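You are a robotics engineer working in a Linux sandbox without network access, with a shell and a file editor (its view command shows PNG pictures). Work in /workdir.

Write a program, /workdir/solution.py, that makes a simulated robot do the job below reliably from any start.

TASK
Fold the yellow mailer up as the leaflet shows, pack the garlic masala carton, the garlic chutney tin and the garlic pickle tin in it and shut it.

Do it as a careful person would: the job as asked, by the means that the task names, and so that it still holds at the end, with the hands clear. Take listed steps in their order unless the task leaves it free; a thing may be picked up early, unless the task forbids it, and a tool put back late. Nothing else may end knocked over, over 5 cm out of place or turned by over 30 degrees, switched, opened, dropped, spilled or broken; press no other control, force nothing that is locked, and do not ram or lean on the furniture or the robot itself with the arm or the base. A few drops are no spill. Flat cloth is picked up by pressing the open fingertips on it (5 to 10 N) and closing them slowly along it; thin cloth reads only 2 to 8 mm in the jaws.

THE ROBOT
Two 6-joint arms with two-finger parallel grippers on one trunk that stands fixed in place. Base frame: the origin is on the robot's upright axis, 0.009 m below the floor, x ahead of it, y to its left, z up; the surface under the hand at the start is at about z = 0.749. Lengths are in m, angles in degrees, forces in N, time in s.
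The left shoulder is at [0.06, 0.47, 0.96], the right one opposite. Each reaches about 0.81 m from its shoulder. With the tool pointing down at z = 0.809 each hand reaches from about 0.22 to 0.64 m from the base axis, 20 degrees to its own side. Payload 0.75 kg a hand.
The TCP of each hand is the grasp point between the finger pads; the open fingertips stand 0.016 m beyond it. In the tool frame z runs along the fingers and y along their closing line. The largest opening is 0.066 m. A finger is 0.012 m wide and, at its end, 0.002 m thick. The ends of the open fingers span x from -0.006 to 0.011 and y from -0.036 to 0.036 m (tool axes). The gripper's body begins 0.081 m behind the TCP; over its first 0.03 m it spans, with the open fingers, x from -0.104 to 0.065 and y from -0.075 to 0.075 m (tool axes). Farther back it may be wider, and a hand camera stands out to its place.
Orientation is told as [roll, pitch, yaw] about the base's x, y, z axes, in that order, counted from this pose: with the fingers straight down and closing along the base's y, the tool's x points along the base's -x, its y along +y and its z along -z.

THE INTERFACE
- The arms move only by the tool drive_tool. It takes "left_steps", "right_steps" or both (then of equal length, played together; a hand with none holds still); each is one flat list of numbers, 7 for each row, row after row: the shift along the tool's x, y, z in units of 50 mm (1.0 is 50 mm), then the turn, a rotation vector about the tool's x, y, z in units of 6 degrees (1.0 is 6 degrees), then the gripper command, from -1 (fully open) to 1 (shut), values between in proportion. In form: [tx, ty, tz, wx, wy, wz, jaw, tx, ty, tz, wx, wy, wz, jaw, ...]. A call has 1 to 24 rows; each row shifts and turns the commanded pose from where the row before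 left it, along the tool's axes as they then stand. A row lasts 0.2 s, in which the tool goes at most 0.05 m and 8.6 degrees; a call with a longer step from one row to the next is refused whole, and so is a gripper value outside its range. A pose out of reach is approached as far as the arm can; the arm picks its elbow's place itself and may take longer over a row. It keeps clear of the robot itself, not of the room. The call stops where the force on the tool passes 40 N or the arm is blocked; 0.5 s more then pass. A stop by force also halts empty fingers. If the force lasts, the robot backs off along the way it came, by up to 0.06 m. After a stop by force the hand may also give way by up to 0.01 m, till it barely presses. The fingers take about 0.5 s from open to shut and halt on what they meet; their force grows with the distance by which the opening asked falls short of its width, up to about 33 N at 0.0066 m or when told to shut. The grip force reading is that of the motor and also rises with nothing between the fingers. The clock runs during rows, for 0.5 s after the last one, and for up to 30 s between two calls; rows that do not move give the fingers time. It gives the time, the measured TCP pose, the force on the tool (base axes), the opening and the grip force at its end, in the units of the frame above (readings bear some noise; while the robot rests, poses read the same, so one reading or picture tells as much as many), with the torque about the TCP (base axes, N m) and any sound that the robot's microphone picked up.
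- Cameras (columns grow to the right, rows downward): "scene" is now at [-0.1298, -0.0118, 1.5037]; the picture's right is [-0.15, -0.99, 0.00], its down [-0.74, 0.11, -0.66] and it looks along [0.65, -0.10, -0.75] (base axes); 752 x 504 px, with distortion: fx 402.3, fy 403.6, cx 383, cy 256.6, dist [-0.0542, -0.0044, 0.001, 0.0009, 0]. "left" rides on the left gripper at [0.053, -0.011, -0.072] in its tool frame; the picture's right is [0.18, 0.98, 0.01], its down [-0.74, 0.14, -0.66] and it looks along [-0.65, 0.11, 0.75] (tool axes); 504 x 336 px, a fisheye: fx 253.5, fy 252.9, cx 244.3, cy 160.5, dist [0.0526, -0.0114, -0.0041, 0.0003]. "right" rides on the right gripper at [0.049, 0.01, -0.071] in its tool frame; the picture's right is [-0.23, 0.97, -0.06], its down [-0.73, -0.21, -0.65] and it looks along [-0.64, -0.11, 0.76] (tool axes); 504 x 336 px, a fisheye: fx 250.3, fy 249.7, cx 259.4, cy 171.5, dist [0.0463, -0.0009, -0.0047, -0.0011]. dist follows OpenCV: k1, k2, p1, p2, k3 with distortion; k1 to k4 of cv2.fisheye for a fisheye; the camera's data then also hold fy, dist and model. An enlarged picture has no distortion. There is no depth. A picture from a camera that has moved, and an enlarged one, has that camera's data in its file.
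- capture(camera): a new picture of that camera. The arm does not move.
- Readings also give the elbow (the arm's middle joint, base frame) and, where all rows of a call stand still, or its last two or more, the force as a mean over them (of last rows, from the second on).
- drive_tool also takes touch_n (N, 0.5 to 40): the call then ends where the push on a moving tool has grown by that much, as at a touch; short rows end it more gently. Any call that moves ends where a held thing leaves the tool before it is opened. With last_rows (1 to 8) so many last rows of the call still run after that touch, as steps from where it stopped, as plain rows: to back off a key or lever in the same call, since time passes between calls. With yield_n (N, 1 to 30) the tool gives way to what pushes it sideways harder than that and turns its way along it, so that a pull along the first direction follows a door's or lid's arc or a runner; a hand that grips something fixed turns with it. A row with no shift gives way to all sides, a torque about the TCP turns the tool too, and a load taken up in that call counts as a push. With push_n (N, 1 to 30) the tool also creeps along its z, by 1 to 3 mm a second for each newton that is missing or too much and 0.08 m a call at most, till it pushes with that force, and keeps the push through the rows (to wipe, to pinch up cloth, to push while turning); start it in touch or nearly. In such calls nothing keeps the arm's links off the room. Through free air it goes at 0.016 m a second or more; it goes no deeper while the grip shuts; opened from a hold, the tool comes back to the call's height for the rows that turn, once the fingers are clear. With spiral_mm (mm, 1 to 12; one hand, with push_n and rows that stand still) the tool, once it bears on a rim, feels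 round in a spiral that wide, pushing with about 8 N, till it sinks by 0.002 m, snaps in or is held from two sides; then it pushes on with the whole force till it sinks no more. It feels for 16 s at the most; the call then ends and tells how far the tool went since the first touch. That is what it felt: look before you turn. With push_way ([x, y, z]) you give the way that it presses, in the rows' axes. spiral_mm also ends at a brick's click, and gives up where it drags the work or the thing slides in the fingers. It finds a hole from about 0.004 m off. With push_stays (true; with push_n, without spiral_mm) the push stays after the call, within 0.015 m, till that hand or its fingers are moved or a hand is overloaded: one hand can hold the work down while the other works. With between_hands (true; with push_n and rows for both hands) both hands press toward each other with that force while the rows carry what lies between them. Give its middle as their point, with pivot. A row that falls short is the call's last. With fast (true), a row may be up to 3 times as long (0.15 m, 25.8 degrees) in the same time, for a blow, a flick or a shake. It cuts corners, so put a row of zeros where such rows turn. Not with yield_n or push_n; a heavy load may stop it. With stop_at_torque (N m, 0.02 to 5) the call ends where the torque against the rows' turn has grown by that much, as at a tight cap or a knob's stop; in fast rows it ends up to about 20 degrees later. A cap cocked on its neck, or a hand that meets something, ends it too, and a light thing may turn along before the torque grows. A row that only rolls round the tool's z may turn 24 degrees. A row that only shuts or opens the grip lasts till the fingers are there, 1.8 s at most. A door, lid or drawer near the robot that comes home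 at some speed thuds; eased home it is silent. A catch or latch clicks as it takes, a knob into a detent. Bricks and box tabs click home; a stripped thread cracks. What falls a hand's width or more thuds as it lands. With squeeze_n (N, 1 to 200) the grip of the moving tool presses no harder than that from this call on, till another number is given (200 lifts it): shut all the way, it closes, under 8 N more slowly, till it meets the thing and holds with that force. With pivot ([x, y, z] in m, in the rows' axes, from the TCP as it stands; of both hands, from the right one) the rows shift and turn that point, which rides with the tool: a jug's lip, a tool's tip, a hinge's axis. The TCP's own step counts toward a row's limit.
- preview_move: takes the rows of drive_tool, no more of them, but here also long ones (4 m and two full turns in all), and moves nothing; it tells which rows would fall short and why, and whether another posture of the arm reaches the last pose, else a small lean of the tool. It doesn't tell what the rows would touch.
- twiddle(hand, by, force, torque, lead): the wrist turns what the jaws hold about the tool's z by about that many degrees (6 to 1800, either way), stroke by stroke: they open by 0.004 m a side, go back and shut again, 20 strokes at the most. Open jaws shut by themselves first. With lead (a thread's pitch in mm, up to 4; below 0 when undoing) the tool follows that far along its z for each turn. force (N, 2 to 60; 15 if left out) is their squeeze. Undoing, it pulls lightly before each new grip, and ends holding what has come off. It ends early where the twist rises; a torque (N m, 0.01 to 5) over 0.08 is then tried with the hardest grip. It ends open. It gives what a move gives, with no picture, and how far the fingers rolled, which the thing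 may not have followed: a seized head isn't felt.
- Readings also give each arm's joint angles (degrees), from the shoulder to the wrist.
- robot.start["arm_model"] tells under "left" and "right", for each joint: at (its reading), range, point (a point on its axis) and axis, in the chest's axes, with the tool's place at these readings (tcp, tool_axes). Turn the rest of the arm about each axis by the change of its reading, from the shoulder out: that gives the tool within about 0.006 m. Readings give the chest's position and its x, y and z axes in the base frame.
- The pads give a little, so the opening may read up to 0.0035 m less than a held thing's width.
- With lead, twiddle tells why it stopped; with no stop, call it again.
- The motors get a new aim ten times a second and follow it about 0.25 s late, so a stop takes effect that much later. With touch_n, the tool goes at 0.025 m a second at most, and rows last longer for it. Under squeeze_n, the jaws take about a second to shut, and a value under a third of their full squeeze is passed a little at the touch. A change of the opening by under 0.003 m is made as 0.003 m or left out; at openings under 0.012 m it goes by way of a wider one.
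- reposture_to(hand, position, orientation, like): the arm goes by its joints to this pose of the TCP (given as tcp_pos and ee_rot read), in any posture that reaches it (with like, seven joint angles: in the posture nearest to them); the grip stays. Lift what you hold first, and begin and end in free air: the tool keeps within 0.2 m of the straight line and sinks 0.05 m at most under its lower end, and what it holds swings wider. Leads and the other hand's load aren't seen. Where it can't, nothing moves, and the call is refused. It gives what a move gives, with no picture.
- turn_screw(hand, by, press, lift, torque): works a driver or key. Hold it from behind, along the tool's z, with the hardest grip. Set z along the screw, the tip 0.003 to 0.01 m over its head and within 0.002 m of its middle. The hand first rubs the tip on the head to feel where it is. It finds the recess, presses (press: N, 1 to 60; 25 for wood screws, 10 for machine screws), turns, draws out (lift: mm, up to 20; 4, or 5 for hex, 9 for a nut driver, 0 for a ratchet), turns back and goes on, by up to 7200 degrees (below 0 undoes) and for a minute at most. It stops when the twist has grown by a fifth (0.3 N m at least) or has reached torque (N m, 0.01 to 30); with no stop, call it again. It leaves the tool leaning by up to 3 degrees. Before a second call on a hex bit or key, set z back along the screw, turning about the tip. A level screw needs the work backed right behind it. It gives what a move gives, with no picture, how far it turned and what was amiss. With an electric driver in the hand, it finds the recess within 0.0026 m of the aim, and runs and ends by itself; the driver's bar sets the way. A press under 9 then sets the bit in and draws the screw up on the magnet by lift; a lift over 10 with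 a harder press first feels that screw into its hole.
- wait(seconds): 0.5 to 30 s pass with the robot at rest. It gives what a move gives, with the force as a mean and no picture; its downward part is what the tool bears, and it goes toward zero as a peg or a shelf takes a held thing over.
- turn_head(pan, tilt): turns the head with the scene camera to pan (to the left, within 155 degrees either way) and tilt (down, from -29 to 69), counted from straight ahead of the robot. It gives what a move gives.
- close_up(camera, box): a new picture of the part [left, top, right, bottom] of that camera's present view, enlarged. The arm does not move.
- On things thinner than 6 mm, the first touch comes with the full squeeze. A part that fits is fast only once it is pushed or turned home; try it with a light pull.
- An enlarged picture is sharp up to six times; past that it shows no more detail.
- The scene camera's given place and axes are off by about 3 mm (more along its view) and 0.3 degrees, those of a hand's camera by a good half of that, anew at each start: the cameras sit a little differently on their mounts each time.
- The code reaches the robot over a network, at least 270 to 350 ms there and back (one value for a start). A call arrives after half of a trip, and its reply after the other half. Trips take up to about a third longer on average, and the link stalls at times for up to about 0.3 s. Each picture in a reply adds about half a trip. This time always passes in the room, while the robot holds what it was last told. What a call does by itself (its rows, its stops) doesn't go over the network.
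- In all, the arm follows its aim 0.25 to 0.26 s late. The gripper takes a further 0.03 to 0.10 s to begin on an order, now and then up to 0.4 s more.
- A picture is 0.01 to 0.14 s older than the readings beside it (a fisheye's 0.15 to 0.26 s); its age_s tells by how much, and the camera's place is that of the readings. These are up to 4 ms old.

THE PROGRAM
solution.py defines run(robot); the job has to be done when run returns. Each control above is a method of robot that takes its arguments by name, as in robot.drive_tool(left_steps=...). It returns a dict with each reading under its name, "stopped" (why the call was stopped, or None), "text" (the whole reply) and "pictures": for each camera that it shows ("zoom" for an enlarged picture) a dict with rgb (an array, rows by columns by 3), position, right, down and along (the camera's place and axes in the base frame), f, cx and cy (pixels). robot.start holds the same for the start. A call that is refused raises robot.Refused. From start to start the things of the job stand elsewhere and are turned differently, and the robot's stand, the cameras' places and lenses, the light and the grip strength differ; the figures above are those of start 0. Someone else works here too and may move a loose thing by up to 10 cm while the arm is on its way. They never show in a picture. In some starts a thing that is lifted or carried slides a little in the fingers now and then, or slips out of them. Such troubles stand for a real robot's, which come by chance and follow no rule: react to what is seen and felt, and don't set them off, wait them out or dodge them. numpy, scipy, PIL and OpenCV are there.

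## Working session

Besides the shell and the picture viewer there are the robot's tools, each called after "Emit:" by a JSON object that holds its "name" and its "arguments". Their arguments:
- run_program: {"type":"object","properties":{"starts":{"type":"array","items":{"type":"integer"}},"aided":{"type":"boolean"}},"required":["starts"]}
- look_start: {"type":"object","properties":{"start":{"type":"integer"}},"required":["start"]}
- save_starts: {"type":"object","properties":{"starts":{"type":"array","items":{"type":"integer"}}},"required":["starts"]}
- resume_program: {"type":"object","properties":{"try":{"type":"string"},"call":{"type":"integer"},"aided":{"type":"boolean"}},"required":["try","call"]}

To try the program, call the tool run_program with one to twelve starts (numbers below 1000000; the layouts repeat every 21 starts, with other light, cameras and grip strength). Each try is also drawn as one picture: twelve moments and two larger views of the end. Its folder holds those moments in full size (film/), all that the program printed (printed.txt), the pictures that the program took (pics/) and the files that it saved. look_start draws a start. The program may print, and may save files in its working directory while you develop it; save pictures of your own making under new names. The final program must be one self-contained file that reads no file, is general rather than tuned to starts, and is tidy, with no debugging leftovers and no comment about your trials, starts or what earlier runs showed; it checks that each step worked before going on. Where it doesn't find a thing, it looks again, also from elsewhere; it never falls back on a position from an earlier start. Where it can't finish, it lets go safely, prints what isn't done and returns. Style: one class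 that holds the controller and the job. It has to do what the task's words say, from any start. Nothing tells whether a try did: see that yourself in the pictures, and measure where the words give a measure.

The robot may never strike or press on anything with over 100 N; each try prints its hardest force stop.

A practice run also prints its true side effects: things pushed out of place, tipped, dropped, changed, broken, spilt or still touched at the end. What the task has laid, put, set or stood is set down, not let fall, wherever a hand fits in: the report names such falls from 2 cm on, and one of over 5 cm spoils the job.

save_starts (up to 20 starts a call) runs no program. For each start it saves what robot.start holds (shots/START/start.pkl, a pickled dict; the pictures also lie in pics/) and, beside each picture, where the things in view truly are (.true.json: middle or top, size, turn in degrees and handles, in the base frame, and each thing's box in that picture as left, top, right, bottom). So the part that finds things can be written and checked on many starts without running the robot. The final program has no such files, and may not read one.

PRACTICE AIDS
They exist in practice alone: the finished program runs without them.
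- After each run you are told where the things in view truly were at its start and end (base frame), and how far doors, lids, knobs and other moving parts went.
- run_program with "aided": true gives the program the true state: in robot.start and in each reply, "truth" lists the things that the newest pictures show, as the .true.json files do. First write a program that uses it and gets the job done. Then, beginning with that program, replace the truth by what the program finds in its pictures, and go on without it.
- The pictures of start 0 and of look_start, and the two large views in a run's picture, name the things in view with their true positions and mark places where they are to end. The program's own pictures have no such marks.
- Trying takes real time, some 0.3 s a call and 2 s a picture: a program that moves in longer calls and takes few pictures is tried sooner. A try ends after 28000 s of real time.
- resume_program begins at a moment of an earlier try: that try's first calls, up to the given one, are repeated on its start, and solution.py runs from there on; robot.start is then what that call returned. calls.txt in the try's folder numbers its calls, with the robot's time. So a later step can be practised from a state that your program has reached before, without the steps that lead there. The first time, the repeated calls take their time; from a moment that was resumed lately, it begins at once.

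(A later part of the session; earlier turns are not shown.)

Emit:
{"name": "run_program", "arguments": {"starts": [84,85,86,87,88,89,90,91,97,98], "aided": true}}

```text
start 84: the program ran to its end; ended at 1473 s after 593 calls; force stops 0; side effects: none; picture: runs/085_start84/film.png
truly, at the start (base frame, m): yellow mailer middle [0.385, -0.125, 0.751], turned -104.0 degrees; garlic masala carton middle [0.431, -0.356, 0.758], turned 136.0 degrees; yellow mailer inside top [0.388, -0.126, 0.752], turned -104.0 degrees; garlic chutney tin middle [0.655, 0.153, 0.759], turned -22.0 degrees; garlic pickle tin middle [0.251, -0.498, 0.761], turned -156.0 degrees; yellow mailer left front ear middle [0.326, 0.017, 0.751], turned to -0.0 degrees (shut 90.0, open 0.0); yellow mailer left outer wall middle [0.417, 0.001, 0.751], turned to 0.0 degrees (shut 90.0, open 0.0); yellow mailer left wall top middle [0.425, 0.035, 0.751], turned to 0.0 degrees (shut 90.0, open 0.0); yellow mailer front wall middle [0.295, -0.102, 0.751], turned to 0.0 degrees (shut 90.0, open 0.0); yellow mailer left inner wall middle [0.434, 0.068, 0.751], turned to 0.0 degrees (shut 90.0, open 0.0); yellow mailer right inner wall middle [0.335, -0.318, 0.751], turned to 0.0 degrees (shut 90.0, open 0.0); yellow mailer right wall top middle [0.344, -0.284, 0.751], turned to 0.0 degrees (shut 90.0, open 0.0); yellow mailer right outer wall middle [0.352, -0.251, 0.751], turned to 0.0 degrees (shut 90.0, open 0.0); yellow mailer left back ear middle [0.504, -0.029, 0.751], turned to 0.0 degrees (shut 90.0, open 0.0); yellow mailer right back ear middle [0.443, -0.266, 0.751], turned to 0.0 degrees (shut 90.0, open 0.0); yellow mailer right front ear middle [0.265, -0.221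, 0.751], turned to -0.0 degrees (shut 90.0, open 0.0)
truly, at the end (base frame, m): yellow mailer middle [0.363, 0.009, 0.751], turned -75.0 degrees; garlic masala carton middle [0.357, 0.038, 0.761], turned -164.0 degrees; garlic chutney tin middle [0.355, -0.032, 0.762], turned -8.0 degrees; yellow mailer right wall top middle [0.388, -0.083, 0.814], turned to 88.6 degrees (shut 90.0, open 0.0); yellow mailer right front ear middle [0.355, -0.092, 0.781], turned to 89.5 degrees (shut 90.0, open 0.0); yellow mailer right outer wall middle [0.389, -0.086, 0.782], turned to 89.6 degrees (shut 90.0, open 0.0); yellow mailer right lid wing middle [0.386, -0.075, 0.788], turned to 89.4 degrees (shut 90.0, open 0.0); yellow mailer right inner wall middle [0.387, -0.079, 0.783], turned to 90.7 degrees (shut 90.0, open 0.0); yellow mailer front wall middle [0.303, -0.008, 0.782], turned to 89.4 degrees (shut 90.0, open 0.0); yellow mailer tuck flap middle [0.306, -0.007, 0.781], turned to 88.4 degrees (shut 90.0, open 0.0); yellow mailer lid middle [0.363, 0.009, 0.811], turned to 91.2 degrees (shut 90.0, open 0.0)
truly, parts that move: yellow mailer left front ear turns from 90 (shut) to 0 (open) degrees: -0 at the start, -23.6 to 136 on the way, 89.5 at the end; yellow mailer left outer wall turns from 90 (shut) to 0 (open) degrees: 0 at the start, -2.2 to 90.4 on the way, 89.6 at the end; yellow mailer left wall top turns from 90 (shut) to 0 (open) degrees: 0 at the start, -0.3 to 98.9 on the way, 89.8 at the end; yellow mailer front wall turns from 90 (shut) to 0 (open) degrees: 0 at the start, 0 to 143.5 on the way, 89.4 at the end; yellow mailer left inner wall turns from 90 (shut) to 0 (open) degrees: 0 at the start, -0.4 to 100.5 on the way, 89.5 at the end; yellow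 mailer right inner wall turns from 90 (shut) to 0 (open) degrees: 0 at the start, 0 to 109.4 on the way, 90.7 at the end; yellow mailer right wall top turns from 90 (shut) to 0 (open) degrees: 0 at the start, -0.1 to 97.6 on the way, 88.6 at the end; yellow mailer right outer wall turns from 90 (shut) to 0 (open) degrees: 0 at the start, -1.2 to 90.4 on the way, 89.6 at the end

start 85: the program ran to its end; ended at 1482 s after 583 calls; force stops 0; side effects: none; picture: runs/085_start85/film.png
truly, at the start (base frame, m): yellow mailer middle [0.33, -0.029, 0.733], turned -88.0 degrees; garlic masala carton middle [0.367, -0.367, 0.741], turned 66.0 degrees; yellow mailer inside top [0.334, -0.029, 0.735], turned -88.0 degrees; garlic chutney tin middle [0.464, 0.24, 0.741], turned -104.0 degrees; garlic pickle tin middle [0.583, -0.153, 0.744], turned -82.0 degrees; yellow mailer left outer wall middle [0.326, 0.101, 0.733], turned to 0.0 degrees (shut 90.0, open 0.0); yellow mailer left wall top middle [0.325, 0.136, 0.733], turned to 0.0 degrees (shut 90.0, open 0.0); yellow mailer left back ear middle [0.418, 0.096, 0.733], turned to 0.0 degrees (shut 90.0, open 0.0); yellow mailer left inner wall middle [0.324, 0.17, 0.733], turned to 0.0 degrees (shut 90.0, open 0.0); yellow mailer left front ear middle [0.235, 0.091, 0.733], turned to -0.0 degrees (shut 90.0, open 0.0); yellow mailer back wall middle [0.423, -0.026, 0.733], turned to -0.0 degrees (shut 90.0, open 0.0); yellow mailer right inner wall middle [0.336, -0.228, 0.733], turned to 0.0 degrees (shut 90.0, open 0.0); yellow mailer front wall middle [0.238, -0.032, 0.733], turned to 0.0 degrees (shut 90.0, open 0.0); yellow mailer right wall top middle [0.335, -0.194, 0.733],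 turned to 0.0 degrees (shut 90.0, open 0.0); yellow mailer left lid wing middle [0.512, 0.087, 0.733], turned to 0.0 degrees (shut 90.0, open 0.0); yellow mailer right back ear middle [0.426, -0.149, 0.733], turned to 0.0 degrees (shut 90.0, open 0.0)
truly, at the end (base frame, m): yellow mailer middle [0.357, -0.004, 0.733], turned -75.0 degrees; garlic masala carton middle [0.354, 0.031, 0.744], turned -164.0 degrees; garlic chutney tin middle [0.349, -0.04, 0.744], turned -130.0 degrees; yellow mailer right wall top middle [0.382, -0.096, 0.797], turned to 88.4 degrees (shut 90.0, open 0.0); yellow mailer right front ear middle [0.349, -0.105, 0.764], turned to 89.5 degrees (shut 90.0, open 0.0); yellow mailer right outer wall middle [0.383, -0.099, 0.765], turned to 89.6 degrees (shut 90.0, open 0.0); yellow mailer right lid wing middle [0.38, -0.088, 0.771], turned to 89.2 degrees (shut 90.0, open 0.0); yellow mailer right inner wall middle [0.381, -0.092, 0.766], turned to 91.0 degrees (shut 90.0, open 0.0); yellow mailer front wall middle [0.297, -0.02, 0.765], turned to 89.2 degrees (shut 90.0, open 0.0); yellow mailer tuck flap middle [0.3, -0.019, 0.764], turned to 88.6 degrees (shut 90.0, open 0.0); yellow mailer lid middle [0.357, -0.004, 0.794], turned to 91.0 degrees (shut 90.0, open 0.0)
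truly, parts that move: yellow mailer left outer wall turns from 90 (shut) to 0 (open) degrees: 0 at the start, -0.6 to 90.4 on the way, 89.6 at the end; yellow mailer left wall top turns from 90 (shut) to 0 (open) degrees: 0 at the start, -0.1 to 98.4 on the way, 91.8 at the end; yellow mailer left back ear turns from 90 (shut) to 0 (open) degrees: 0 at the start, -8 to 134.2 on the way, 89.6 at the end; yellow mailer left inner wall turns from 90 (shut) to 0 (open) degrees: 0 at the start, -0.2 to 102.3 on the way, 87.5 at the end; yellow mailer left front ear turns from 90 (shut) to 0 (open) degrees: -0 at the start, -23.3 to 135.8 on the way, 89.5 at the end; yellow mailer back wall turns from 90 (shut) to 0 (open) degrees: -0 at the start, -0 to 143.3 on the way, 91.2 at the end; yellow mailer right inner wall turns from 90 (shut) to 0 (open) degrees: 0 at the start, 0 to 103.9 on the way, 91 at the end; yellow mailer front wall turns from 90 (shut) to 0 (open) degrees: 0 at the start, -0.2 to 144.2 on the way, 89.2 at the end

start 86: the program ran to its end; ended at 1434 s after 596 calls; force stops 0; side effects: none; picture: runs/085_start86/film.png
truly, at the start (base frame, m): yellow mailer middle [0.255, 0.017, 0.733], turned -85.0 degrees; garlic masala carton middle [0.487, -0.255, 0.741], turned 176.0 degrees; yellow mailer inside top [0.259, 0.017, 0.734], turned -85.0 degrees; garlic chutney tin middle [0.466, -0.175, 0.741], turned 60.0 degrees; garlic pickle tin middle [0.539, 0.352, 0.744], turned 174.0 degrees; yellow mailer left back ear middle [0.336, 0.146, 0.733], turned to 0.0 degrees (shut 90.0, open 0.0); yellow mailer left outer wall middle [0.244, 0.146, 0.733], turned to 0.0 degrees (shut 90.0, open 0.0); yellow mailer left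 wall top middle [0.241, 0.181, 0.733], turned to 0.0 degrees (shut 90.0, open 0.0); yellow mailer right inner wall middle [0.272, -0.182, 0.733], turned to 0.0 degrees (shut 90.0, open 0.0); yellow mailer right wall top middle [0.269, -0.148, 0.733], turned to 0.0 degrees (shut 90.0, open 0.0); yellow mailer back wall middle [0.348, 0.025, 0.733], turned to -0.0 degrees (shut 90.0, open 0.0); yellow mailer left lid wing middle [0.43, 0.142, 0.733], turned to 0.0 degrees (shut 90.0, open 0.0); yellow mailer right outer wall middle [0.266, -0.113, 0.733], turned to 0.0 degrees (shut 90.0, open 0.0); yellow mailer right back ear middle [0.356, -0.098, 0.733], turned to 0.0 degrees (shut 90.0, open 0.0); yellow mailer left inner wall middle [0.238, 0.215, 0.733], turned to 0.0 degrees (shut 90.0, open 0.0); yellow mailer lid middle [0.439, 0.032, 0.733], turned to -0.0 degrees (shut 90.0, open 0.0)
truly, at the end (base frame, m): yellow mailer middle [0.359, 0.005, 0.733], turned -74.0 degrees; garlic pickle tin middle [0.394, -0.02, 0.747], turned 130.0 degrees; yellow mailer right wall top middle [0.384, -0.087, 0.796], turned to 89.4 degrees (shut 90.0, open 0.0); yellow mailer right front ear middle [0.351, -0.096, 0.764], turned to 89.5 degrees (shut 90.0, open 0.0); yellow mailer right outer wall middle [0.385, -0.09, 0.765], turned to 89.6 degrees (shut 90.0, open 0.0); yellow mailer right lid wing middle [0.383, -0.079, 0.77], turned to 89.1 degrees (shut 90.0, open 0.0); yellow mailer right inner wall middle [0.383, -0.083, 0.765], turned to 89.9 degrees (shut 90.0, open 0.0); yellow mailer front wall middle [0.299, -0.012, 0.764], turned to 89.4 degrees (shut 90.0, open 0.0); yellow mailer tuck flap middle [0.302, -0.011, 0.763], turned to 88.4 degrees (shut 90.0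, open 0.0); yellow mailer lid middle [0.359, 0.005, 0.794], turned to 91.2 degrees (shut 90.0, open 0.0)
truly, parts that move: yellow mailer left back ear turns from 90 (shut) to 0 (open) degrees: 0 at the start, -21.3 to 134.5 on the way, 89.5 at the end; yellow mailer left outer wall turns from 90 (shut) to 0 (open) degrees: 0 at the start, -2.2 to 90.3 on the way, 89.6 at the end; yellow mailer left wall top turns from 90 (shut) to 0 (open) degrees: 0 at the start, -0.1 to 99.1 on the way, 88.9 at the end; yellow mailer right inner wall turns from 90 (shut) to 0 (open) degrees: 0 at the start, -0.1 to 100 on the way, 89.9 at the end; yellow mailer right wall top turns from 90 (shut) to 0 (open) degrees: 0 at the start, 0 to 98.4 on the way, 89.4 at the end; yellow mailer back wall turns from 90 (shut) to 0 (open) degrees: -0 at the start, -0 to 142.7 on the way, 91 at the end; yellow mailer left lid wing turns from 90 (shut) to 0 (open) degrees: 0 at the start, 0 to 147.9 on the way, 89.1 at the end; yellow mailer right outer wall turns from 90 (shut) to 0 (open) degrees: 0 at the start, -1.8 to 90.4 on the way, 89.6 at the end

start 87: the program ran to its end; ended at 1556 s after 636 calls; force stops 0; side effects: none; picture: runs/085_start87/film.png
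truly, at the start (base frame, m): yellow mailer middle [0.341, 0.027, 0.741], turned -94.0 degrees; garlic masala carton middle [0.335, 0.349, 0.75], turned -116.0 degrees; yellow mailer inside top [0.345, 0.027, 0.743], turned -94.0 degrees; garlic chutney tin middle [0.393, -0.288, 0.749], turned -113.0 degrees; garlic pickle tin middle [0.505, -0.345, 0.751], turned 167.0 degrees; yellow mailer right inner wall middle [0.328, -0.171, 0.741], turned to 0.0 degrees (shut 90.0, open 0.0); yellow mailer right wall top middle [0.33, -0.137, 0.741], turned to 0.0 degrees (shut 90.0, open 0.0); yellow mailer left outer wall middle [0.35, 0.157, 0.741], turned to 0.0 degrees (shut 90.0, open 0.0); yellow mailer right outer wall middle [0.332, -0.102, 0.741], turned to 0.0 degrees (shut 90.0, open 0.0); yellow mailer left wall top middle [0.353, 0.192, 0.741], turned to 0.0 degrees (shut 90.0, open 0.0); yellow mailer left front ear middle [0.258, 0.156, 0.741], turned to -0.0 degrees (shut 90.0, open 0.0); yellow mailer right back ear middle [0.424, -0.101, 0.741], turned to 0.0 degrees (shut 90.0, open 0.0); yellow mailer left inner wall middle [0.355, 0.226, 0.741], turned to 0.0 degrees (shut 90.0, open 0.0); yellow mailer left back ear middle [0.441, 0.143, 0.741], turned to 0.0 degrees (shut 90.0, open 0.0); yellow mailer front wall middle [0.249, 0.034, 0.741], turned to 0.0 degrees (shut 90.0, open 0.0); yellow mailer back wall middle [0.434, 0.021, 0.741], turned to -0.0 degrees (shut 90.0, open 0.0)
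truly, at the end (base frame, m): yellow mailer middle [0.361, 0.005, 0.741], turned -74.0 degrees; garlic masala carton middle [0.353, 0.042, 0.753], turned -164.0 degrees; garlic pickle tin middle [0.402, -0.017, 0.754], turned -105.0 degrees; yellow mailer right wall top middle [0.387, -0.087, 0.804], turned to 89.5 degrees (shut 90.0, open 0.0); yellow mailer right front ear middle [0.353, -0.096, 0.772], turned to 89.5 degrees (shut 90.0, open 0.0); yellow mailer right outer wall middle [0.388, -0.09, 0.773], turned to 89.6 degrees (shut 90.0, open 0.0); yellow mailer right lid wing middle [0.385, -0.079, 0.779], turned to 89.1 degrees (shut 90.0, open 0.0); yellow mailer right inner wall middle [0.386, -0.083, 0.773], turned to 89.9 degrees (shut 90.0, open 0.0); yellow mailer right back ear middle [0.419, -0.078, 0.771], turned to 89.6 degrees (shut 90.0, open 0.0); yellow mailer front wall middle [0.301, -0.012, 0.773], turned to 89.2 degrees (shut 90.0, open 0.0); yellow mailer tuck flap middle [0.304, -0.011, 0.772], turned to 88.5 degrees (shut 90.0, open 0.0); yellow mailer lid middle [0.361, 0.005, 0.802], turned to 91.1 degrees (shut 90.0, open 0.0)
truly, parts that move: yellow mailer right inner wall turns from 90 (shut) to 0 (open) degrees: 0 at the start, 0 to 105.8 on the way, 89.9 at the end; yellow mailer right wall top turns from 90 (shut) to 0 (open) degrees: 0 at the start, 0 to 98.2 on the way, 89.5 at the end; yellow mailer left outer wall turns from 90 (shut) to 0 (open) degrees: 0 at the start, -1.1 to 90.4 on the way, 89.6 at the end; yellow mailer right outer wall turns from 90 (shut) to 0 (open) degrees: 0 at the start, -0.5 to 90.4 on the way, 89.6 at the end; yellow mailer left wall top turns from 90 (shut) to 0 (open) degrees: 0 at the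 start, 0 to 98.9 on the way, 88.1 at the end; yellow mailer left front ear turns from 90 (shut) to 0 (open) degrees: -0 at the start, -14 to 136.1 on the way, 89.5 at the end; yellow mailer right back ear turns from 90 (shut) to 0 (open) degrees: 0 at the start, -2.5 to 134.6 on the way, 89.6 at the end; yellow mailer left inner wall turns from 90 (shut) to 0 (open) degrees: 0 at the start, 0 to 104.1 on the way, 91.3 at the end

start 88: the program ran to its end; ended at 1436 s after 584 calls; force stops 0; side effects: none; picture: runs/085_start88/film.png
truly, at the start (base frame, m): yellow mailer middle [0.304, 0.143, 0.736], turned -79.0 degrees; garlic masala carton middle [0.401, -0.194, 0.744], turned -89.0 degrees; yellow mailer inside top [0.308, 0.144, 0.737], turned -79.0 degrees; garlic chutney tin middle [0.572, -0.171, 0.745], turned 99.0 degrees; garlic pickle tin middle [0.368, 0.451, 0.747], turned -88.0 degrees; yellow mailer left back ear middle [0.37, 0.281, 0.736], turned to 0.0 degrees (shut 90.0, open 0.0); yellow mailer left wall top middle [0.272, 0.305, 0.736], turned to 0.0 degrees (shut 90.0, open 0.0); yellow mailer left outer wall middle [0.279, 0.27, 0.736], turned to 0.0 degrees (shut 90.0, open 0.0); yellow mailer left inner wall middle [0.265, 0.338, 0.736], turned to 0.0 degrees (shut 90.0, open 0.0); yellow mailer left lid wing middle [0.465, 0.288, 0.736], turned to 0.0 degrees (shut 90.0, open 0.0); yellow mailer right inner wall middle [0.344, -0.052, 0.736], turned to 0.0 degrees (shut 90.0, open 0.0); yellow mailer right wall top middle [0.337, -0.019, 0.736], turned to 0.0 degrees (shut 90.0, open 0.0); yellow mailer right outer wall middle [0.33, 0.015, 0.736], turned to 0.0 degrees (shut 90.0, open 0.0); yellow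 mailer back wall middle [0.396, 0.161, 0.736], turned to -0.0 degrees (shut 90.0, open 0.0); yellow mailer left front ear middle [0.19, 0.245, 0.736], turned to -0.0 degrees (shut 90.0, open 0.0); yellow mailer right front ear middle [0.239, 0.005, 0.736], turned to -0.0 degrees (shut 90.0, open 0.0)
truly, at the end (base frame, m): yellow mailer middle [0.361, -0.003, 0.736], turned -75.0 degrees; garlic chutney tin middle [0.345, -0.035, 0.748], turned 154.0 degrees; garlic pickle tin middle [0.4, -0.023, 0.75], turned -138.0 degrees; yellow mailer right wall top middle [0.386, -0.095, 0.799], turned to 89.2 degrees (shut 90.0, open 0.0); yellow mailer right front ear middle [0.353, -0.104, 0.766], turned to 89.5 degrees (shut 90.0, open 0.0); yellow mailer right outer wall middle [0.387, -0.098, 0.768], turned to 89.6 degrees (shut 90.0, open 0.0); yellow mailer right lid wing middle [0.384, -0.087, 0.773], turned to 89.2 degrees (shut 90.0, open 0.0); yellow mailer right inner wall middle [0.385, -0.091, 0.768], turned to 90.2 degrees (shut 90.0, open 0.0); yellow mailer right back ear middle [0.418, -0.086, 0.766], turned to 89.6 degrees (shut 90.0, open 0.0); yellow mailer front wall middle [0.301, -0.019, 0.767], turned to 89.3 degrees (shut 90.0, open 0.0); yellow mailer tuck flap middle [0.304, -0.018, 0.766], turned to 88.5 degrees (shut 90.0, open 0.0); yellow mailer lid middle [0.362, -0.003, 0.797], turned to 91.1 degrees (shut 90.0, open 0.0)
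truly, parts that move: yellow mailer left back ear turns from 90 (shut) to 0 (open) degrees: 0 at the start, -21.9 to 134.6 on the way, 89.5 at the end; yellow mailer left wall top turns from 90 (shut) to 0 (open) degrees: 0 at the start, 0 to 98.8 on the way, 89.4 at the end; yellow mailer left outer wall turns from 90 (shut) to 0 (open) degrees: 0 at the start, -0.7 to 90.4 on the way, 89.6 at the end; yellow mailer left inner wall turns from 90 (shut) to 0 (open) degrees: 0 at the start, 0 to 104.2 on the way, 90 at the end; yellow mailer left lid wing turns from 90 (shut) to 0 (open) degrees: 0 at the start, 0 to 148 on the way, 89.1 at the end; yellow mailer right inner wall turns from 90 (shut) to 0 (open) degrees: 0 at the start, -0.2 to 106.8 on the way, 90.2 at the end; yellow mailer right wall top turns from 90 (shut) to 0 (open) degrees: 0 at the start, 0 to 98.6 on the way, 89.2 at the end; yellow mailer right outer wall turns from 90 (shut) to 0 (open) degrees: 0 at the start, -0.9 to 90.4 on the way, 89.6 at the end

start 89: the program ran to its end; ended at 1500 s after 623 calls; force stops 0; side effects: none; picture: runs/085_start89/film.png
truly, at the start (base frame, m): yellow mailer middle [0.316, -0.104, 0.733], turned -108.0 degrees; garlic masala carton middle [0.422, -0.447, 0.741], turned -122.0 degrees; yellow mailer inside top [0.32, -0.105, 0.734], turned -108.0 degrees; garlic chutney tin middle [0.625, 0.207, 0.742], turned -135.0 degrees; garlic pickle tin middle [0.241, -0.396, 0.743], turned 140.0 degrees; yellow mailer right lid wing middle [0.459, -0.266, 0.733], turned to 0.0 degrees (shut 90.0, open 0.0); yellow mailer left front ear middle [0.267, 0.041, 0.733], turned to -0.0 degrees (shut 90.0, open 0.0); yellow mailer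 right back ear middle [0.366, -0.248, 0.733], turned to 0.0 degrees (shut 90.0, open 0.0); yellow mailer left outer wall middle [0.356, 0.02, 0.733], turned to 0.0 degrees (shut 90.0, open 0.0); yellow mailer right inner wall middle [0.255, -0.293, 0.733], turned to 0.0 degrees (shut 90.0, open 0.0); yellow mailer left wall top middle [0.367, 0.053, 0.733], turned to 0.0 degrees (shut 90.0, open 0.0); yellow mailer left inner wall middle [0.378, 0.086, 0.733], turned to 0.0 degrees (shut 90.0, open 0.0); yellow mailer right wall top middle [0.266, -0.26, 0.733], turned to 0.0 degrees (shut 90.0, open 0.0); yellow mailer front wall middle [0.228, -0.075, 0.733], turned to 0.0 degrees (shut 90.0, open 0.0); yellow mailer right outer wall middle [0.276, -0.227, 0.733], turned to 0.0 degrees (shut 90.0, open 0.0); yellow mailer left back ear middle [0.441, -0.015, 0.733], turned to 0.0 degrees (shut 90.0, open 0.0)
truly, at the end (base frame, m): yellow mailer middle [0.363, -0.005, 0.733], turned -75.0 degrees; garlic masala carton middle [0.359, 0.022, 0.744], turned 15.0 degrees; garlic chutney tin middle [0.354, -0.04, 0.745], turned -128.0 degrees; yellow mailer right wall top middle [0.387, -0.097, 0.796], turned to 88.6 degrees (shut 90.0, open 0.0); yellow mailer right front ear middle [0.354, -0.105, 0.763], turned to 89.5 degrees (shut 90.0, open 0.0); yellow mailer right outer wall middle [0.388, -0.1, 0.765], turned to 89.6 degrees (shut 90.0, open 0.0); yellow mailer right lid wing middle [0.386, -0.089, 0.77], turned to 89.1 degrees (shut 90.0, open 0.0); yellow mailer right inner wall middle [0.386, -0.093, 0.765], turned to 90.7 degrees (shut 90.0, open 0.0); yellow mailer front wall middle [0.303, -0.021, 0.764], turned to 89.4 degrees (shut 90.0, open 0.0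); yellow mailer tuck flap middle [0.306, -0.02, 0.763], turned to 88.2 degrees (shut 90.0, open 0.0); yellow mailer lid middle [0.363, -0.005, 0.794], turned to 91.3 degrees (shut 90.0, open 0.0)
truly, parts that move: yellow mailer right lid wing turns from 90 (shut) to 0 (open) degrees: 0 at the start, 0 to 148.8 on the way, 89.1 at the end; yellow mailer left front ear turns from 90 (shut) to 0 (open) degrees: -0 at the start, -21.5 to 135.9 on the way, 89.5 at the end; yellow mailer right back ear turns from 90 (shut) to 0 (open) degrees: 0 at the start, -20.4 to 134.9 on the way, 89.5 at the end; yellow mailer left outer wall turns from 90 (shut) to 0 (open) degrees: 0 at the start, -0.3 to 90.4 on the way, 89.6 at the end; yellow mailer right inner wall turns from 90 (shut) to 0 (open) degrees: 0 at the start, -0.1 to 109.5 on the way, 90.7 at the end; yellow mailer left wall top turns from 90 (shut) to 0 (open) degrees: 0 at the start, 0 to 97.9 on the way, 91.3 at the end; yellow mailer left inner wall turns from 90 (shut) to 0 (open) degrees: 0 at the start, 0 to 102 on the way, 88 at the end; yellow mailer right wall top turns from 90 (shut) to 0 (open) degrees: 0 at the start, 0 to 98.2 on the way, 88.6 at the end

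start 90: the program ran to its end; ended at 1546 s after 638 calls; force stops 0; side effects: none; picture: runs/085_start90/film.png
truly, at the start (base frame, m): yellow mailer middle [0.349, 0.083, 0.739], turned -82.0 degrees; garlic masala carton middle [0.6, -0.141, 0.748], turned -141.0 degrees; yellow mailer inside top [0.353, 0.084, 0.74], turned -82.0 degrees; garlic chutney tin middle [0.398, 0.481, 0.747], turned -89.0 degrees; garlic pickle tin middle [0.503, -0.187, 0.749], turned 155.0 degrees; yellow mailer left back ear middle [0.423, 0.217, 0.739], turned to 0.0 degrees (shut 90.0, open 0.0); yellow mailer left outer wall middle [0.331, 0.212, 0.739], turned to 0.0 degrees (shut 90.0, open 0.0); yellow mailer left wall top middle [0.326, 0.246, 0.739], turned to 0.0 degrees (shut 90.0, open 0.0); yellow mailer left lid wing middle [0.518, 0.218, 0.739], turned to 0.0 degrees (shut 90.0, open 0.0); yellow mailer left inner wall middle [0.322, 0.28, 0.739], turned to 0.0 degrees (shut 90.0, open 0.0); yellow mailer back wall middle [0.441, 0.096, 0.739], turned to -0.0 degrees (shut 90.0, open 0.0); yellow mailer lid middle [0.532, 0.108, 0.739], turned to -0.0 degrees (shut 90.0, open 0.0); yellow mailer left front ear middle [0.241, 0.192, 0.739], turned to -0.0 degrees (shut 90.0, open 0.0); yellow mailer front wall middle [0.257, 0.07, 0.739], turned to 0.0 degrees (shut 90.0, open 0.0); yellow mailer right front ear middle [0.275, -0.051, 0.739], turned to -0.0 degrees (shut 90.0, open 0.0); yellow mailer right outer wall middle [0.367, -0.046, 0.739], turned to 0.0 degrees (shut 90.0, open 0.0)
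truly, at the end (base frame, m): yellow mailer middle [0.355, -0.006, 0.739], turned -75.0 degrees; garlic masala carton middle [0.35, 0.025, 0.751], turned -165.0 degrees; garlic chutney tin middle [0.345, -0.04, 0.75], turned -164.0 degrees; yellow mailer right wall top middle [0.379, -0.098, 0.802], turned to 89.0 degrees (shut 90.0, open 0.0); yellow mailer right front ear middle [0.345, -0.107, 0.769], turned to 89.5 degrees (shut 90.0, open 0.0); yellow mailer right outer wall middle [0.38, -0.101, 0.77], turned to 89.6 degrees (shut 90.0, open 0.0); yellow mailer right lid wing middle [0.377, -0.09, 0.776], turned to 89.1 degrees (shut 90.0, open 0.0); yellow mailer right inner wall middle [0.378, -0.094, 0.771], turned to 90.4 degrees (shut 90.0, open 0.0); yellow mailer right back ear middle [0.411, -0.09, 0.768], turned to 89.6 degrees (shut 90.0, open 0.0); yellow mailer front wall middle [0.295, -0.022, 0.77], turned to 89.3 degrees (shut 90.0, open 0.0); yellow mailer tuck flap middle [0.298, -0.021, 0.769], turned to 88.5 degrees (shut 90.0, open 0.0); yellow mailer lid middle [0.355, -0.006, 0.799], turned to 91.1 degrees (shut 90.0, open 0.0); yellow mailer back wall middle [0.413, 0.009, 0.77], turned to 91.1 degrees (shut 90.0, open 0.0)
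truly, parts that move: yellow mailer left back ear turns from 90 (shut) to 0 (open) degrees: 0 at the start, -22.5 to 135.1 on the way, 89.5 at the end; yellow mailer left outer wall turns from 90 (shut) to 0 (open) degrees: 0 at the start, -0.4 to 90.4 on the way, 89.6 at the end; yellow mailer left wall top turns from 90 (shut) to 0 (open) degrees: 0 at the start, 0 to 98.3 on the way, 88.6 at the end; yellow mailer left lid wing turns from 90 (shut) to 0 (open) degrees: 0 at the start, 0 to 148.3 on the way, 89.1 at the end; yellow mailer left inner wall turns from 90 (shut) to 0 (open) degrees: 0 at the start, -0.1 to 100.5 on the way, 90.8 at the end; yellow mailer back wall turns from 90 (shut) to 0 (open) degrees: -0 at the start, -0.1 to 143.7 on the way, 91.1 at the end; yellow mailer lid turns from 90 (shut) to 0 (open) degrees: -0 at the start, -9.1 to 91.2 on the way, 91.1 at the end; yellow mailer left front ear turns from 90 (shut) to 0 (open) degrees: -0 at the start, -18.2 to 135.6 on the way, 89.5 at the end

start 91: the program ran to its end; ended at 1445 s after 587 calls; force stops 0; side effects: none; picture: runs/085_start91/film.png
truly, at the start (base frame, m): yellow mailer middle [0.293, 0.086, 0.745], turned -92.0 degrees; garlic masala carton middle [0.432, -0.348, 0.753], turned -95.0 degrees; yellow mailer inside top [0.297, 0.086, 0.746], turned -92.0 degrees; garlic chutney tin middle [0.511, -0.147, 0.754], turned -148.0 degrees; garlic pickle tin middle [0.346, 0.41, 0.756], turned 104.0 degrees; yellow mailer right wall top middle [0.286, -0.078, 0.745], turned to 0.0 degrees (shut 90.0, open 0.0); yellow mailer right outer wall middle [0.288, -0.044, 0.745], turned to 0.0 degrees (shut 90.0, open 0.0); yellow mailer right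 inner wall middle [0.285, -0.113, 0.745], turned to 0.0 degrees (shut 90.0, open 0.0); yellow mailer right front ear middle [0.197, -0.032, 0.745], turned to -0.0 degrees (shut 90.0, open 0.0); yellow mailer right back ear middle [0.38, -0.04, 0.745], turned to 0.0 degrees (shut 90.0, open 0.0); yellow mailer front wall middle [0.201, 0.09, 0.745], turned to 0.0 degrees (shut 90.0, open 0.0); yellow mailer back wall middle [0.386, 0.082, 0.745], turned to -0.0 degrees (shut 90.0, open 0.0); yellow mailer right lid wing middle [0.474, -0.032, 0.745], turned to 0.0 degrees (shut 90.0, open 0.0); yellow mailer left back ear middle [0.39, 0.205, 0.745], turned to 0.0 degrees (shut 90.0, open 0.0); yellow mailer left wall top middle [0.3, 0.251, 0.745], turned to 0.0 degrees (shut 90.0, open 0.0); yellow mailer left outer wall middle [0.299, 0.216, 0.745], turned to 0.0 degrees (shut 90.0, open 0.0)
truly, at the end (base frame, m): yellow mailer middle [0.359, -0.007, 0.745], turned -75.0 degrees; garlic chutney tin middle [0.346, -0.038, 0.757], turned -113.0 degrees; garlic pickle tin middle [0.396, -0.031, 0.759], turned 77.0 degrees; yellow mailer right wall top middle [0.382, -0.099, 0.808], turned to 89.2 degrees (shut 90.0, open 0.0); yellow mailer right front ear middle [0.349, -0.108, 0.775], turned to 89.5 degrees (shut 90.0, open 0.0); yellow mailer right outer wall middle [0.383, -0.102, 0.776], turned to 89.6 degrees (shut 90.0, open 0.0); yellow mailer right lid wing middle [0.381, -0.091, 0.782], turned to 89.4 degrees (shut 90.0, open 0.0); yellow mailer right inner wall middle [0.382, -0.095, 0.777], turned to 90.1 degrees (shut 90.0, open 0.0); yellow mailer front wall middle [0.299, -0.022, 0.776], turned to 89.2 degrees (shut 90.0, open 0.0); yellow mailer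 tuck flap middle [0.302, -0.022, 0.775], turned to 88.6 degrees (shut 90.0, open 0.0); yellow mailer lid middle [0.359, -0.007, 0.805], turned to 91.0 degrees (shut 90.0, open 0.0)
truly, parts that move: yellow mailer right wall top turns from 90 (shut) to 0 (open) degrees: 0 at the start, -0.1 to 98.1 on the way, 89.2 at the end; yellow mailer right outer wall turns from 90 (shut) to 0 (open) degrees: 0 at the start, -2.2 to 90.4 on the way, 89.6 at the end; yellow mailer right inner wall turns from 90 (shut) to 0 (open) degrees: 0 at the start, -0.2 to 104.1 on the way, 90.1 at the end; yellow mailer right front ear turns from 90 (shut) to 0 (open) degrees: -0 at the start, -23.6 to 135.2 on the way, 89.5 at the end; yellow mailer right back ear turns from 90 (shut) to 0 (open) degrees: 0 at the start, -6.3 to 134.7 on the way, 89.5 at the end; yellow mailer front wall turns from 90 (shut) to 0 (open) degrees: 0 at the start, -0.2 to 143.8 on the way, 89.2 at the end; yellow mailer back wall turns from 90 (shut) to 0 (open) degrees: -0 at the start, -0 to 143.4 on the way, 91.2 at the end; yellow mailer right lid wing turns from 90 (shut) to 0 (open) degrees: 0 at the start, 0 to 149.6 on the way, 89.4 at the end

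start 97: the program ran to its end; ended at 215 s after 133 calls; force stops 0; side effects: none; picture: runs/085_start97/film.png
truly, at the start (base frame, m): yellow mailer middle [0.239, 0.029, 0.738], turned -68.0 degrees; garlic masala carton middle [0.43, 0.324, 0.746], turned 62.0 degrees; yellow mailer inside top [0.243, 0.031, 0.739], turned -68.0 degrees; garlic chutney tin middle [0.678, -0.166, 0.747], turned 42.0 degrees; garlic pickle tin middle [0.586, -0.187, 0.748], turned 95.0 degrees; yellow mailer right inner wall middle [0.315, -0.155, 0.738], turned to 0.0 degrees (shut 90.0, open 0.0); yellow mailer left lid wing middle [0.369, 0.202, 0.738], turned to 0.0 degrees (shut 90.0, open 0.0); yellow mailer right wall top middle [0.302, -0.123, 0.738], turned to 0.0 degrees (shut 90.0, open 0.0); yellow mailer right back ear middle [0.371, -0.049, 0.738], turned to 0.0 degrees (shut 90.0, open 0.0); yellow mailer right outer wall middle [0.289, -0.091, 0.738], turned to 0.0 degrees (shut 90.0, open 0.0); yellow mailer left back ear middle [0.277, 0.178, 0.738], turned to 0.0 degrees (shut 90.0, open 0.0); yellow mailer lid middle [0.41, 0.1, 0.738], turned to -0.0 degrees (shut 90.0, open 0.0); yellow mailer tuck flap middle [0.491, 0.133, 0.738], turned to -0.0 degrees (shut 90.0, open 0.0); yellow mailer right lid wing middle [0.453, -0.002, 0.738], turned to 0.0 degrees (shut 90.0, open 0.0); yellow mailer back wall middle [0.325, 0.065, 0.738], turned to -0.0 degrees (shut 90.0, open 0.0); yellow mailer right front ear middle [0.201, -0.119, 0.738], turned to -0.0 degrees (shut 90.0, open 0.0)
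truly, at the end (base frame, m): yellow mailer middle [0.239, 0.029, 0.738], turned -68.0 degrees; garlic masala carton middle [0.43, 0.324, 0.746], turned 62.0 degrees; yellow mailer inside top [0.243, 0.031, 0.739], turned -68.0 degrees; garlic chutney tin middle [0.678, -0.166, 0.747], turned 42.0 degrees; garlic pickle tin middle [0.586, -0.187, 0.748], turned 95.0 degrees; yellow mailer left lid wing middle [0.369, 0.202, 0.738], turned to 0.0 degrees (shut 90.0, open 0.0); yellow mailer left back ear middle [0.277, 0.178, 0.738], turned to 0.0 degrees (shut 90.0, open 0.0); yellow mailer left inner wall middle [0.163, 0.214, 0.738], turned to 0.0 degrees (shut 90.0, open 0.0); leaflet middle [0.685, 0.269, 0.869], turned -74.0 degrees
truly, parts that move: yellow mailer right inner wall turns from 90 (shut) to 0 (open) degrees: 0 at the start, 0 to 0 on the way, 0 at the end; yellow mailer left lid wing turns from 90 (shut) to 0 (open) degrees: 0 at the start, 0 to 0 on the way, 0 at the end; yellow mailer right wall top turns from 90 (shut) to 0 (open) degrees: 0 at the start, 0 to 0 on the way, 0 at the end; yellow mailer right back ear turns from 90 (shut) to 0 (open) degrees: 0 at the start, 0 to 0 on the way, 0 at the end; yellow mailer right outer wall turns from 90 (shut) to 0 (open) degrees: 0 at the start, 0 to 0 on the way, 0 at the end; yellow mailer left back ear turns from 90 (shut) to 0 (open) degrees: 0 at the start, 0 to 0 on the way, 0 at the end; yellow mailer lid turns from 90 (shut) to 0 (open) degrees: -0 at the start, -0 to -0 on the way, -0 at the end; yellow mailer tuck flap turns from 90 (shut) to 0 (open) degrees: -0 at the start, -0 to -0 on the way, -0 at the end
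Trouble with 1: the pickle tin is not to be seen.
Trouble with 1: the pickle tin is not to be seen.
Trouble with 1: the pickle tin is not to be seen.
Trouble with 1: the pickle tin is not to be seen.
Trouble with 1: the pickle tin is not to be seen.
Not done: 1, 2, 3, 4, 5, 6, 7, 8, 9, 10, 11, 12, 13, 14, 15, 16.

start 98: the program ran to its end; ended at 1507 s after 611 calls; force stops 0; side effects: none; picture: runs/085_start98/film.png
truly, at the start (base frame, m): yellow mailer middle [0.278, 0.023, 0.732], turned -59.0 degrees; garlic masala carton middle [0.43, 0.392, 0.741], turned 89.0 degrees; yellow mailer inside top [0.281, 0.025, 0.733], turned -59.0 degrees; garlic chutney tin middle [0.212, -0.271, 0.74], turned 117.0 degrees; garlic pickle tin middle [0.38, -0.308, 0.743], turned -135.0 degrees; yellow mailer back wall middle [0.358, 0.071, 0.732], turned to -0.0 degrees (shut 90.0, open 0.0); yellow mailer left back ear middle [0.294, 0.175, 0.732], turned to 0.0 degrees (shut 90.0, open 0.0); yellow mailer lid middle [0.436, 0.117, 0.732], turned to -0.0 degrees (shut 90.0, open 0.0); yellow mailer left lid wing middle [0.381, 0.213, 0.732], turned to 0.0 degrees (shut 90.0, open 0.0); yellow mailer left outer wall middle [0.211, 0.135, 0.732], turned to 0.0 degrees (shut 90.0, open 0.0); yellow mailer right wall top middle [0.361, -0.119, 0.732], turned to 0.0 degrees (shut 90.0, open 0.0); yellow mailer right front ear middle [0.261, -0.129, 0.732], turned to -0.0 degrees (shut 90.0, open 0.0); yellow mailer right inner wall middle [0.379, -0.148, 0.732], turned to 0.0 degrees (shut 90.0, open 0.0); yellow mailer left wall top middle [0.194, 0.165, 0.732], turned to 0.0 degrees (shut 90.0, open 0.0); yellow mailer right outer wall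 middle [0.344, -0.089, 0.732], turned to 0.0 degrees (shut 90.0, open 0.0); yellow mailer left inner wall middle [0.176, 0.195, 0.732], turned to 0.0 degrees (shut 90.0, open 0.0)
truly, at the end (base frame, m): yellow mailer middle [0.357, -0.001, 0.732], turned -74.0 degrees; garlic masala carton middle [0.35, 0.034, 0.744], turned 16.0 degrees; garlic pickle tin middle [0.399, -0.026, 0.746], turned -80.0 degrees; yellow mailer right wall top middle [0.382, -0.093, 0.795], turned to 89.9 degrees (shut 90.0, open 0.0); yellow mailer right front ear middle [0.349, -0.102, 0.763], turned to 89.5 degrees (shut 90.0, open 0.0); yellow mailer right outer wall middle [0.383, -0.096, 0.764], turned to 89.6 degrees (shut 90.0, open 0.0); yellow mailer right lid wing middle [0.38, -0.085, 0.769], turned to 90.1 degrees (shut 90.0, open 0.0); yellow mailer right inner wall middle [0.381, -0.089, 0.764], turned to 89.5 degrees (shut 90.0, open 0.0); yellow mailer front wall middle [0.297, -0.018, 0.763], turned to 89.4 degrees (shut 90.0, open 0.0); yellow mailer tuck flap middle [0.3, -0.017, 0.762], turned to 88.4 degrees (shut 90.0, open 0.0); yellow mailer lid middle [0.357, -0.001, 0.793], turned to 91.2 degrees (shut 90.0, open 0.0)
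truly, parts that move: yellow mailer back wall turns from 90 (shut) to 0 (open) degrees: -0 at the start, -0 to 143.9 on the way, 91 at the end; yellow mailer left back ear turns from 90 (shut) to 0 (open) degrees: 0 at the start, -23.3 to 134.6 on the way, 89.6 at the end; yellow mailer lid turns from 90 (shut) to 0 (open) degrees: -0 at the start, -8.9 to 91.3 on the way, 91.2 at the end; yellow mailer left lid wing turns from 90 (shut) to 0 (open) degrees: 0 at the start, 0 to 148.6 on the way, 89.1 at the end; yellow mailer left outer wall turns from 90 (shut) to 0 (open) degrees: 0 at the start, -0.6 to 90.4 on the way, 89.6 at the end; yellow mailer right wall top turns from 90 (shut) to 0 (open) degrees: 0 at the start, 0 to 96 on the way, 89.9 at the end; yellow mailer right front ear turns from 90 (shut) to 0 (open) degrees: -0 at the start, -22.2 to 135.5 on the way, 89.5 at the end; yellow mailer right inner wall turns from 90 (shut) to 0 (open) degrees: 0 at the start, -0.2 to 101.5 on the way, 89.5 at the end
```

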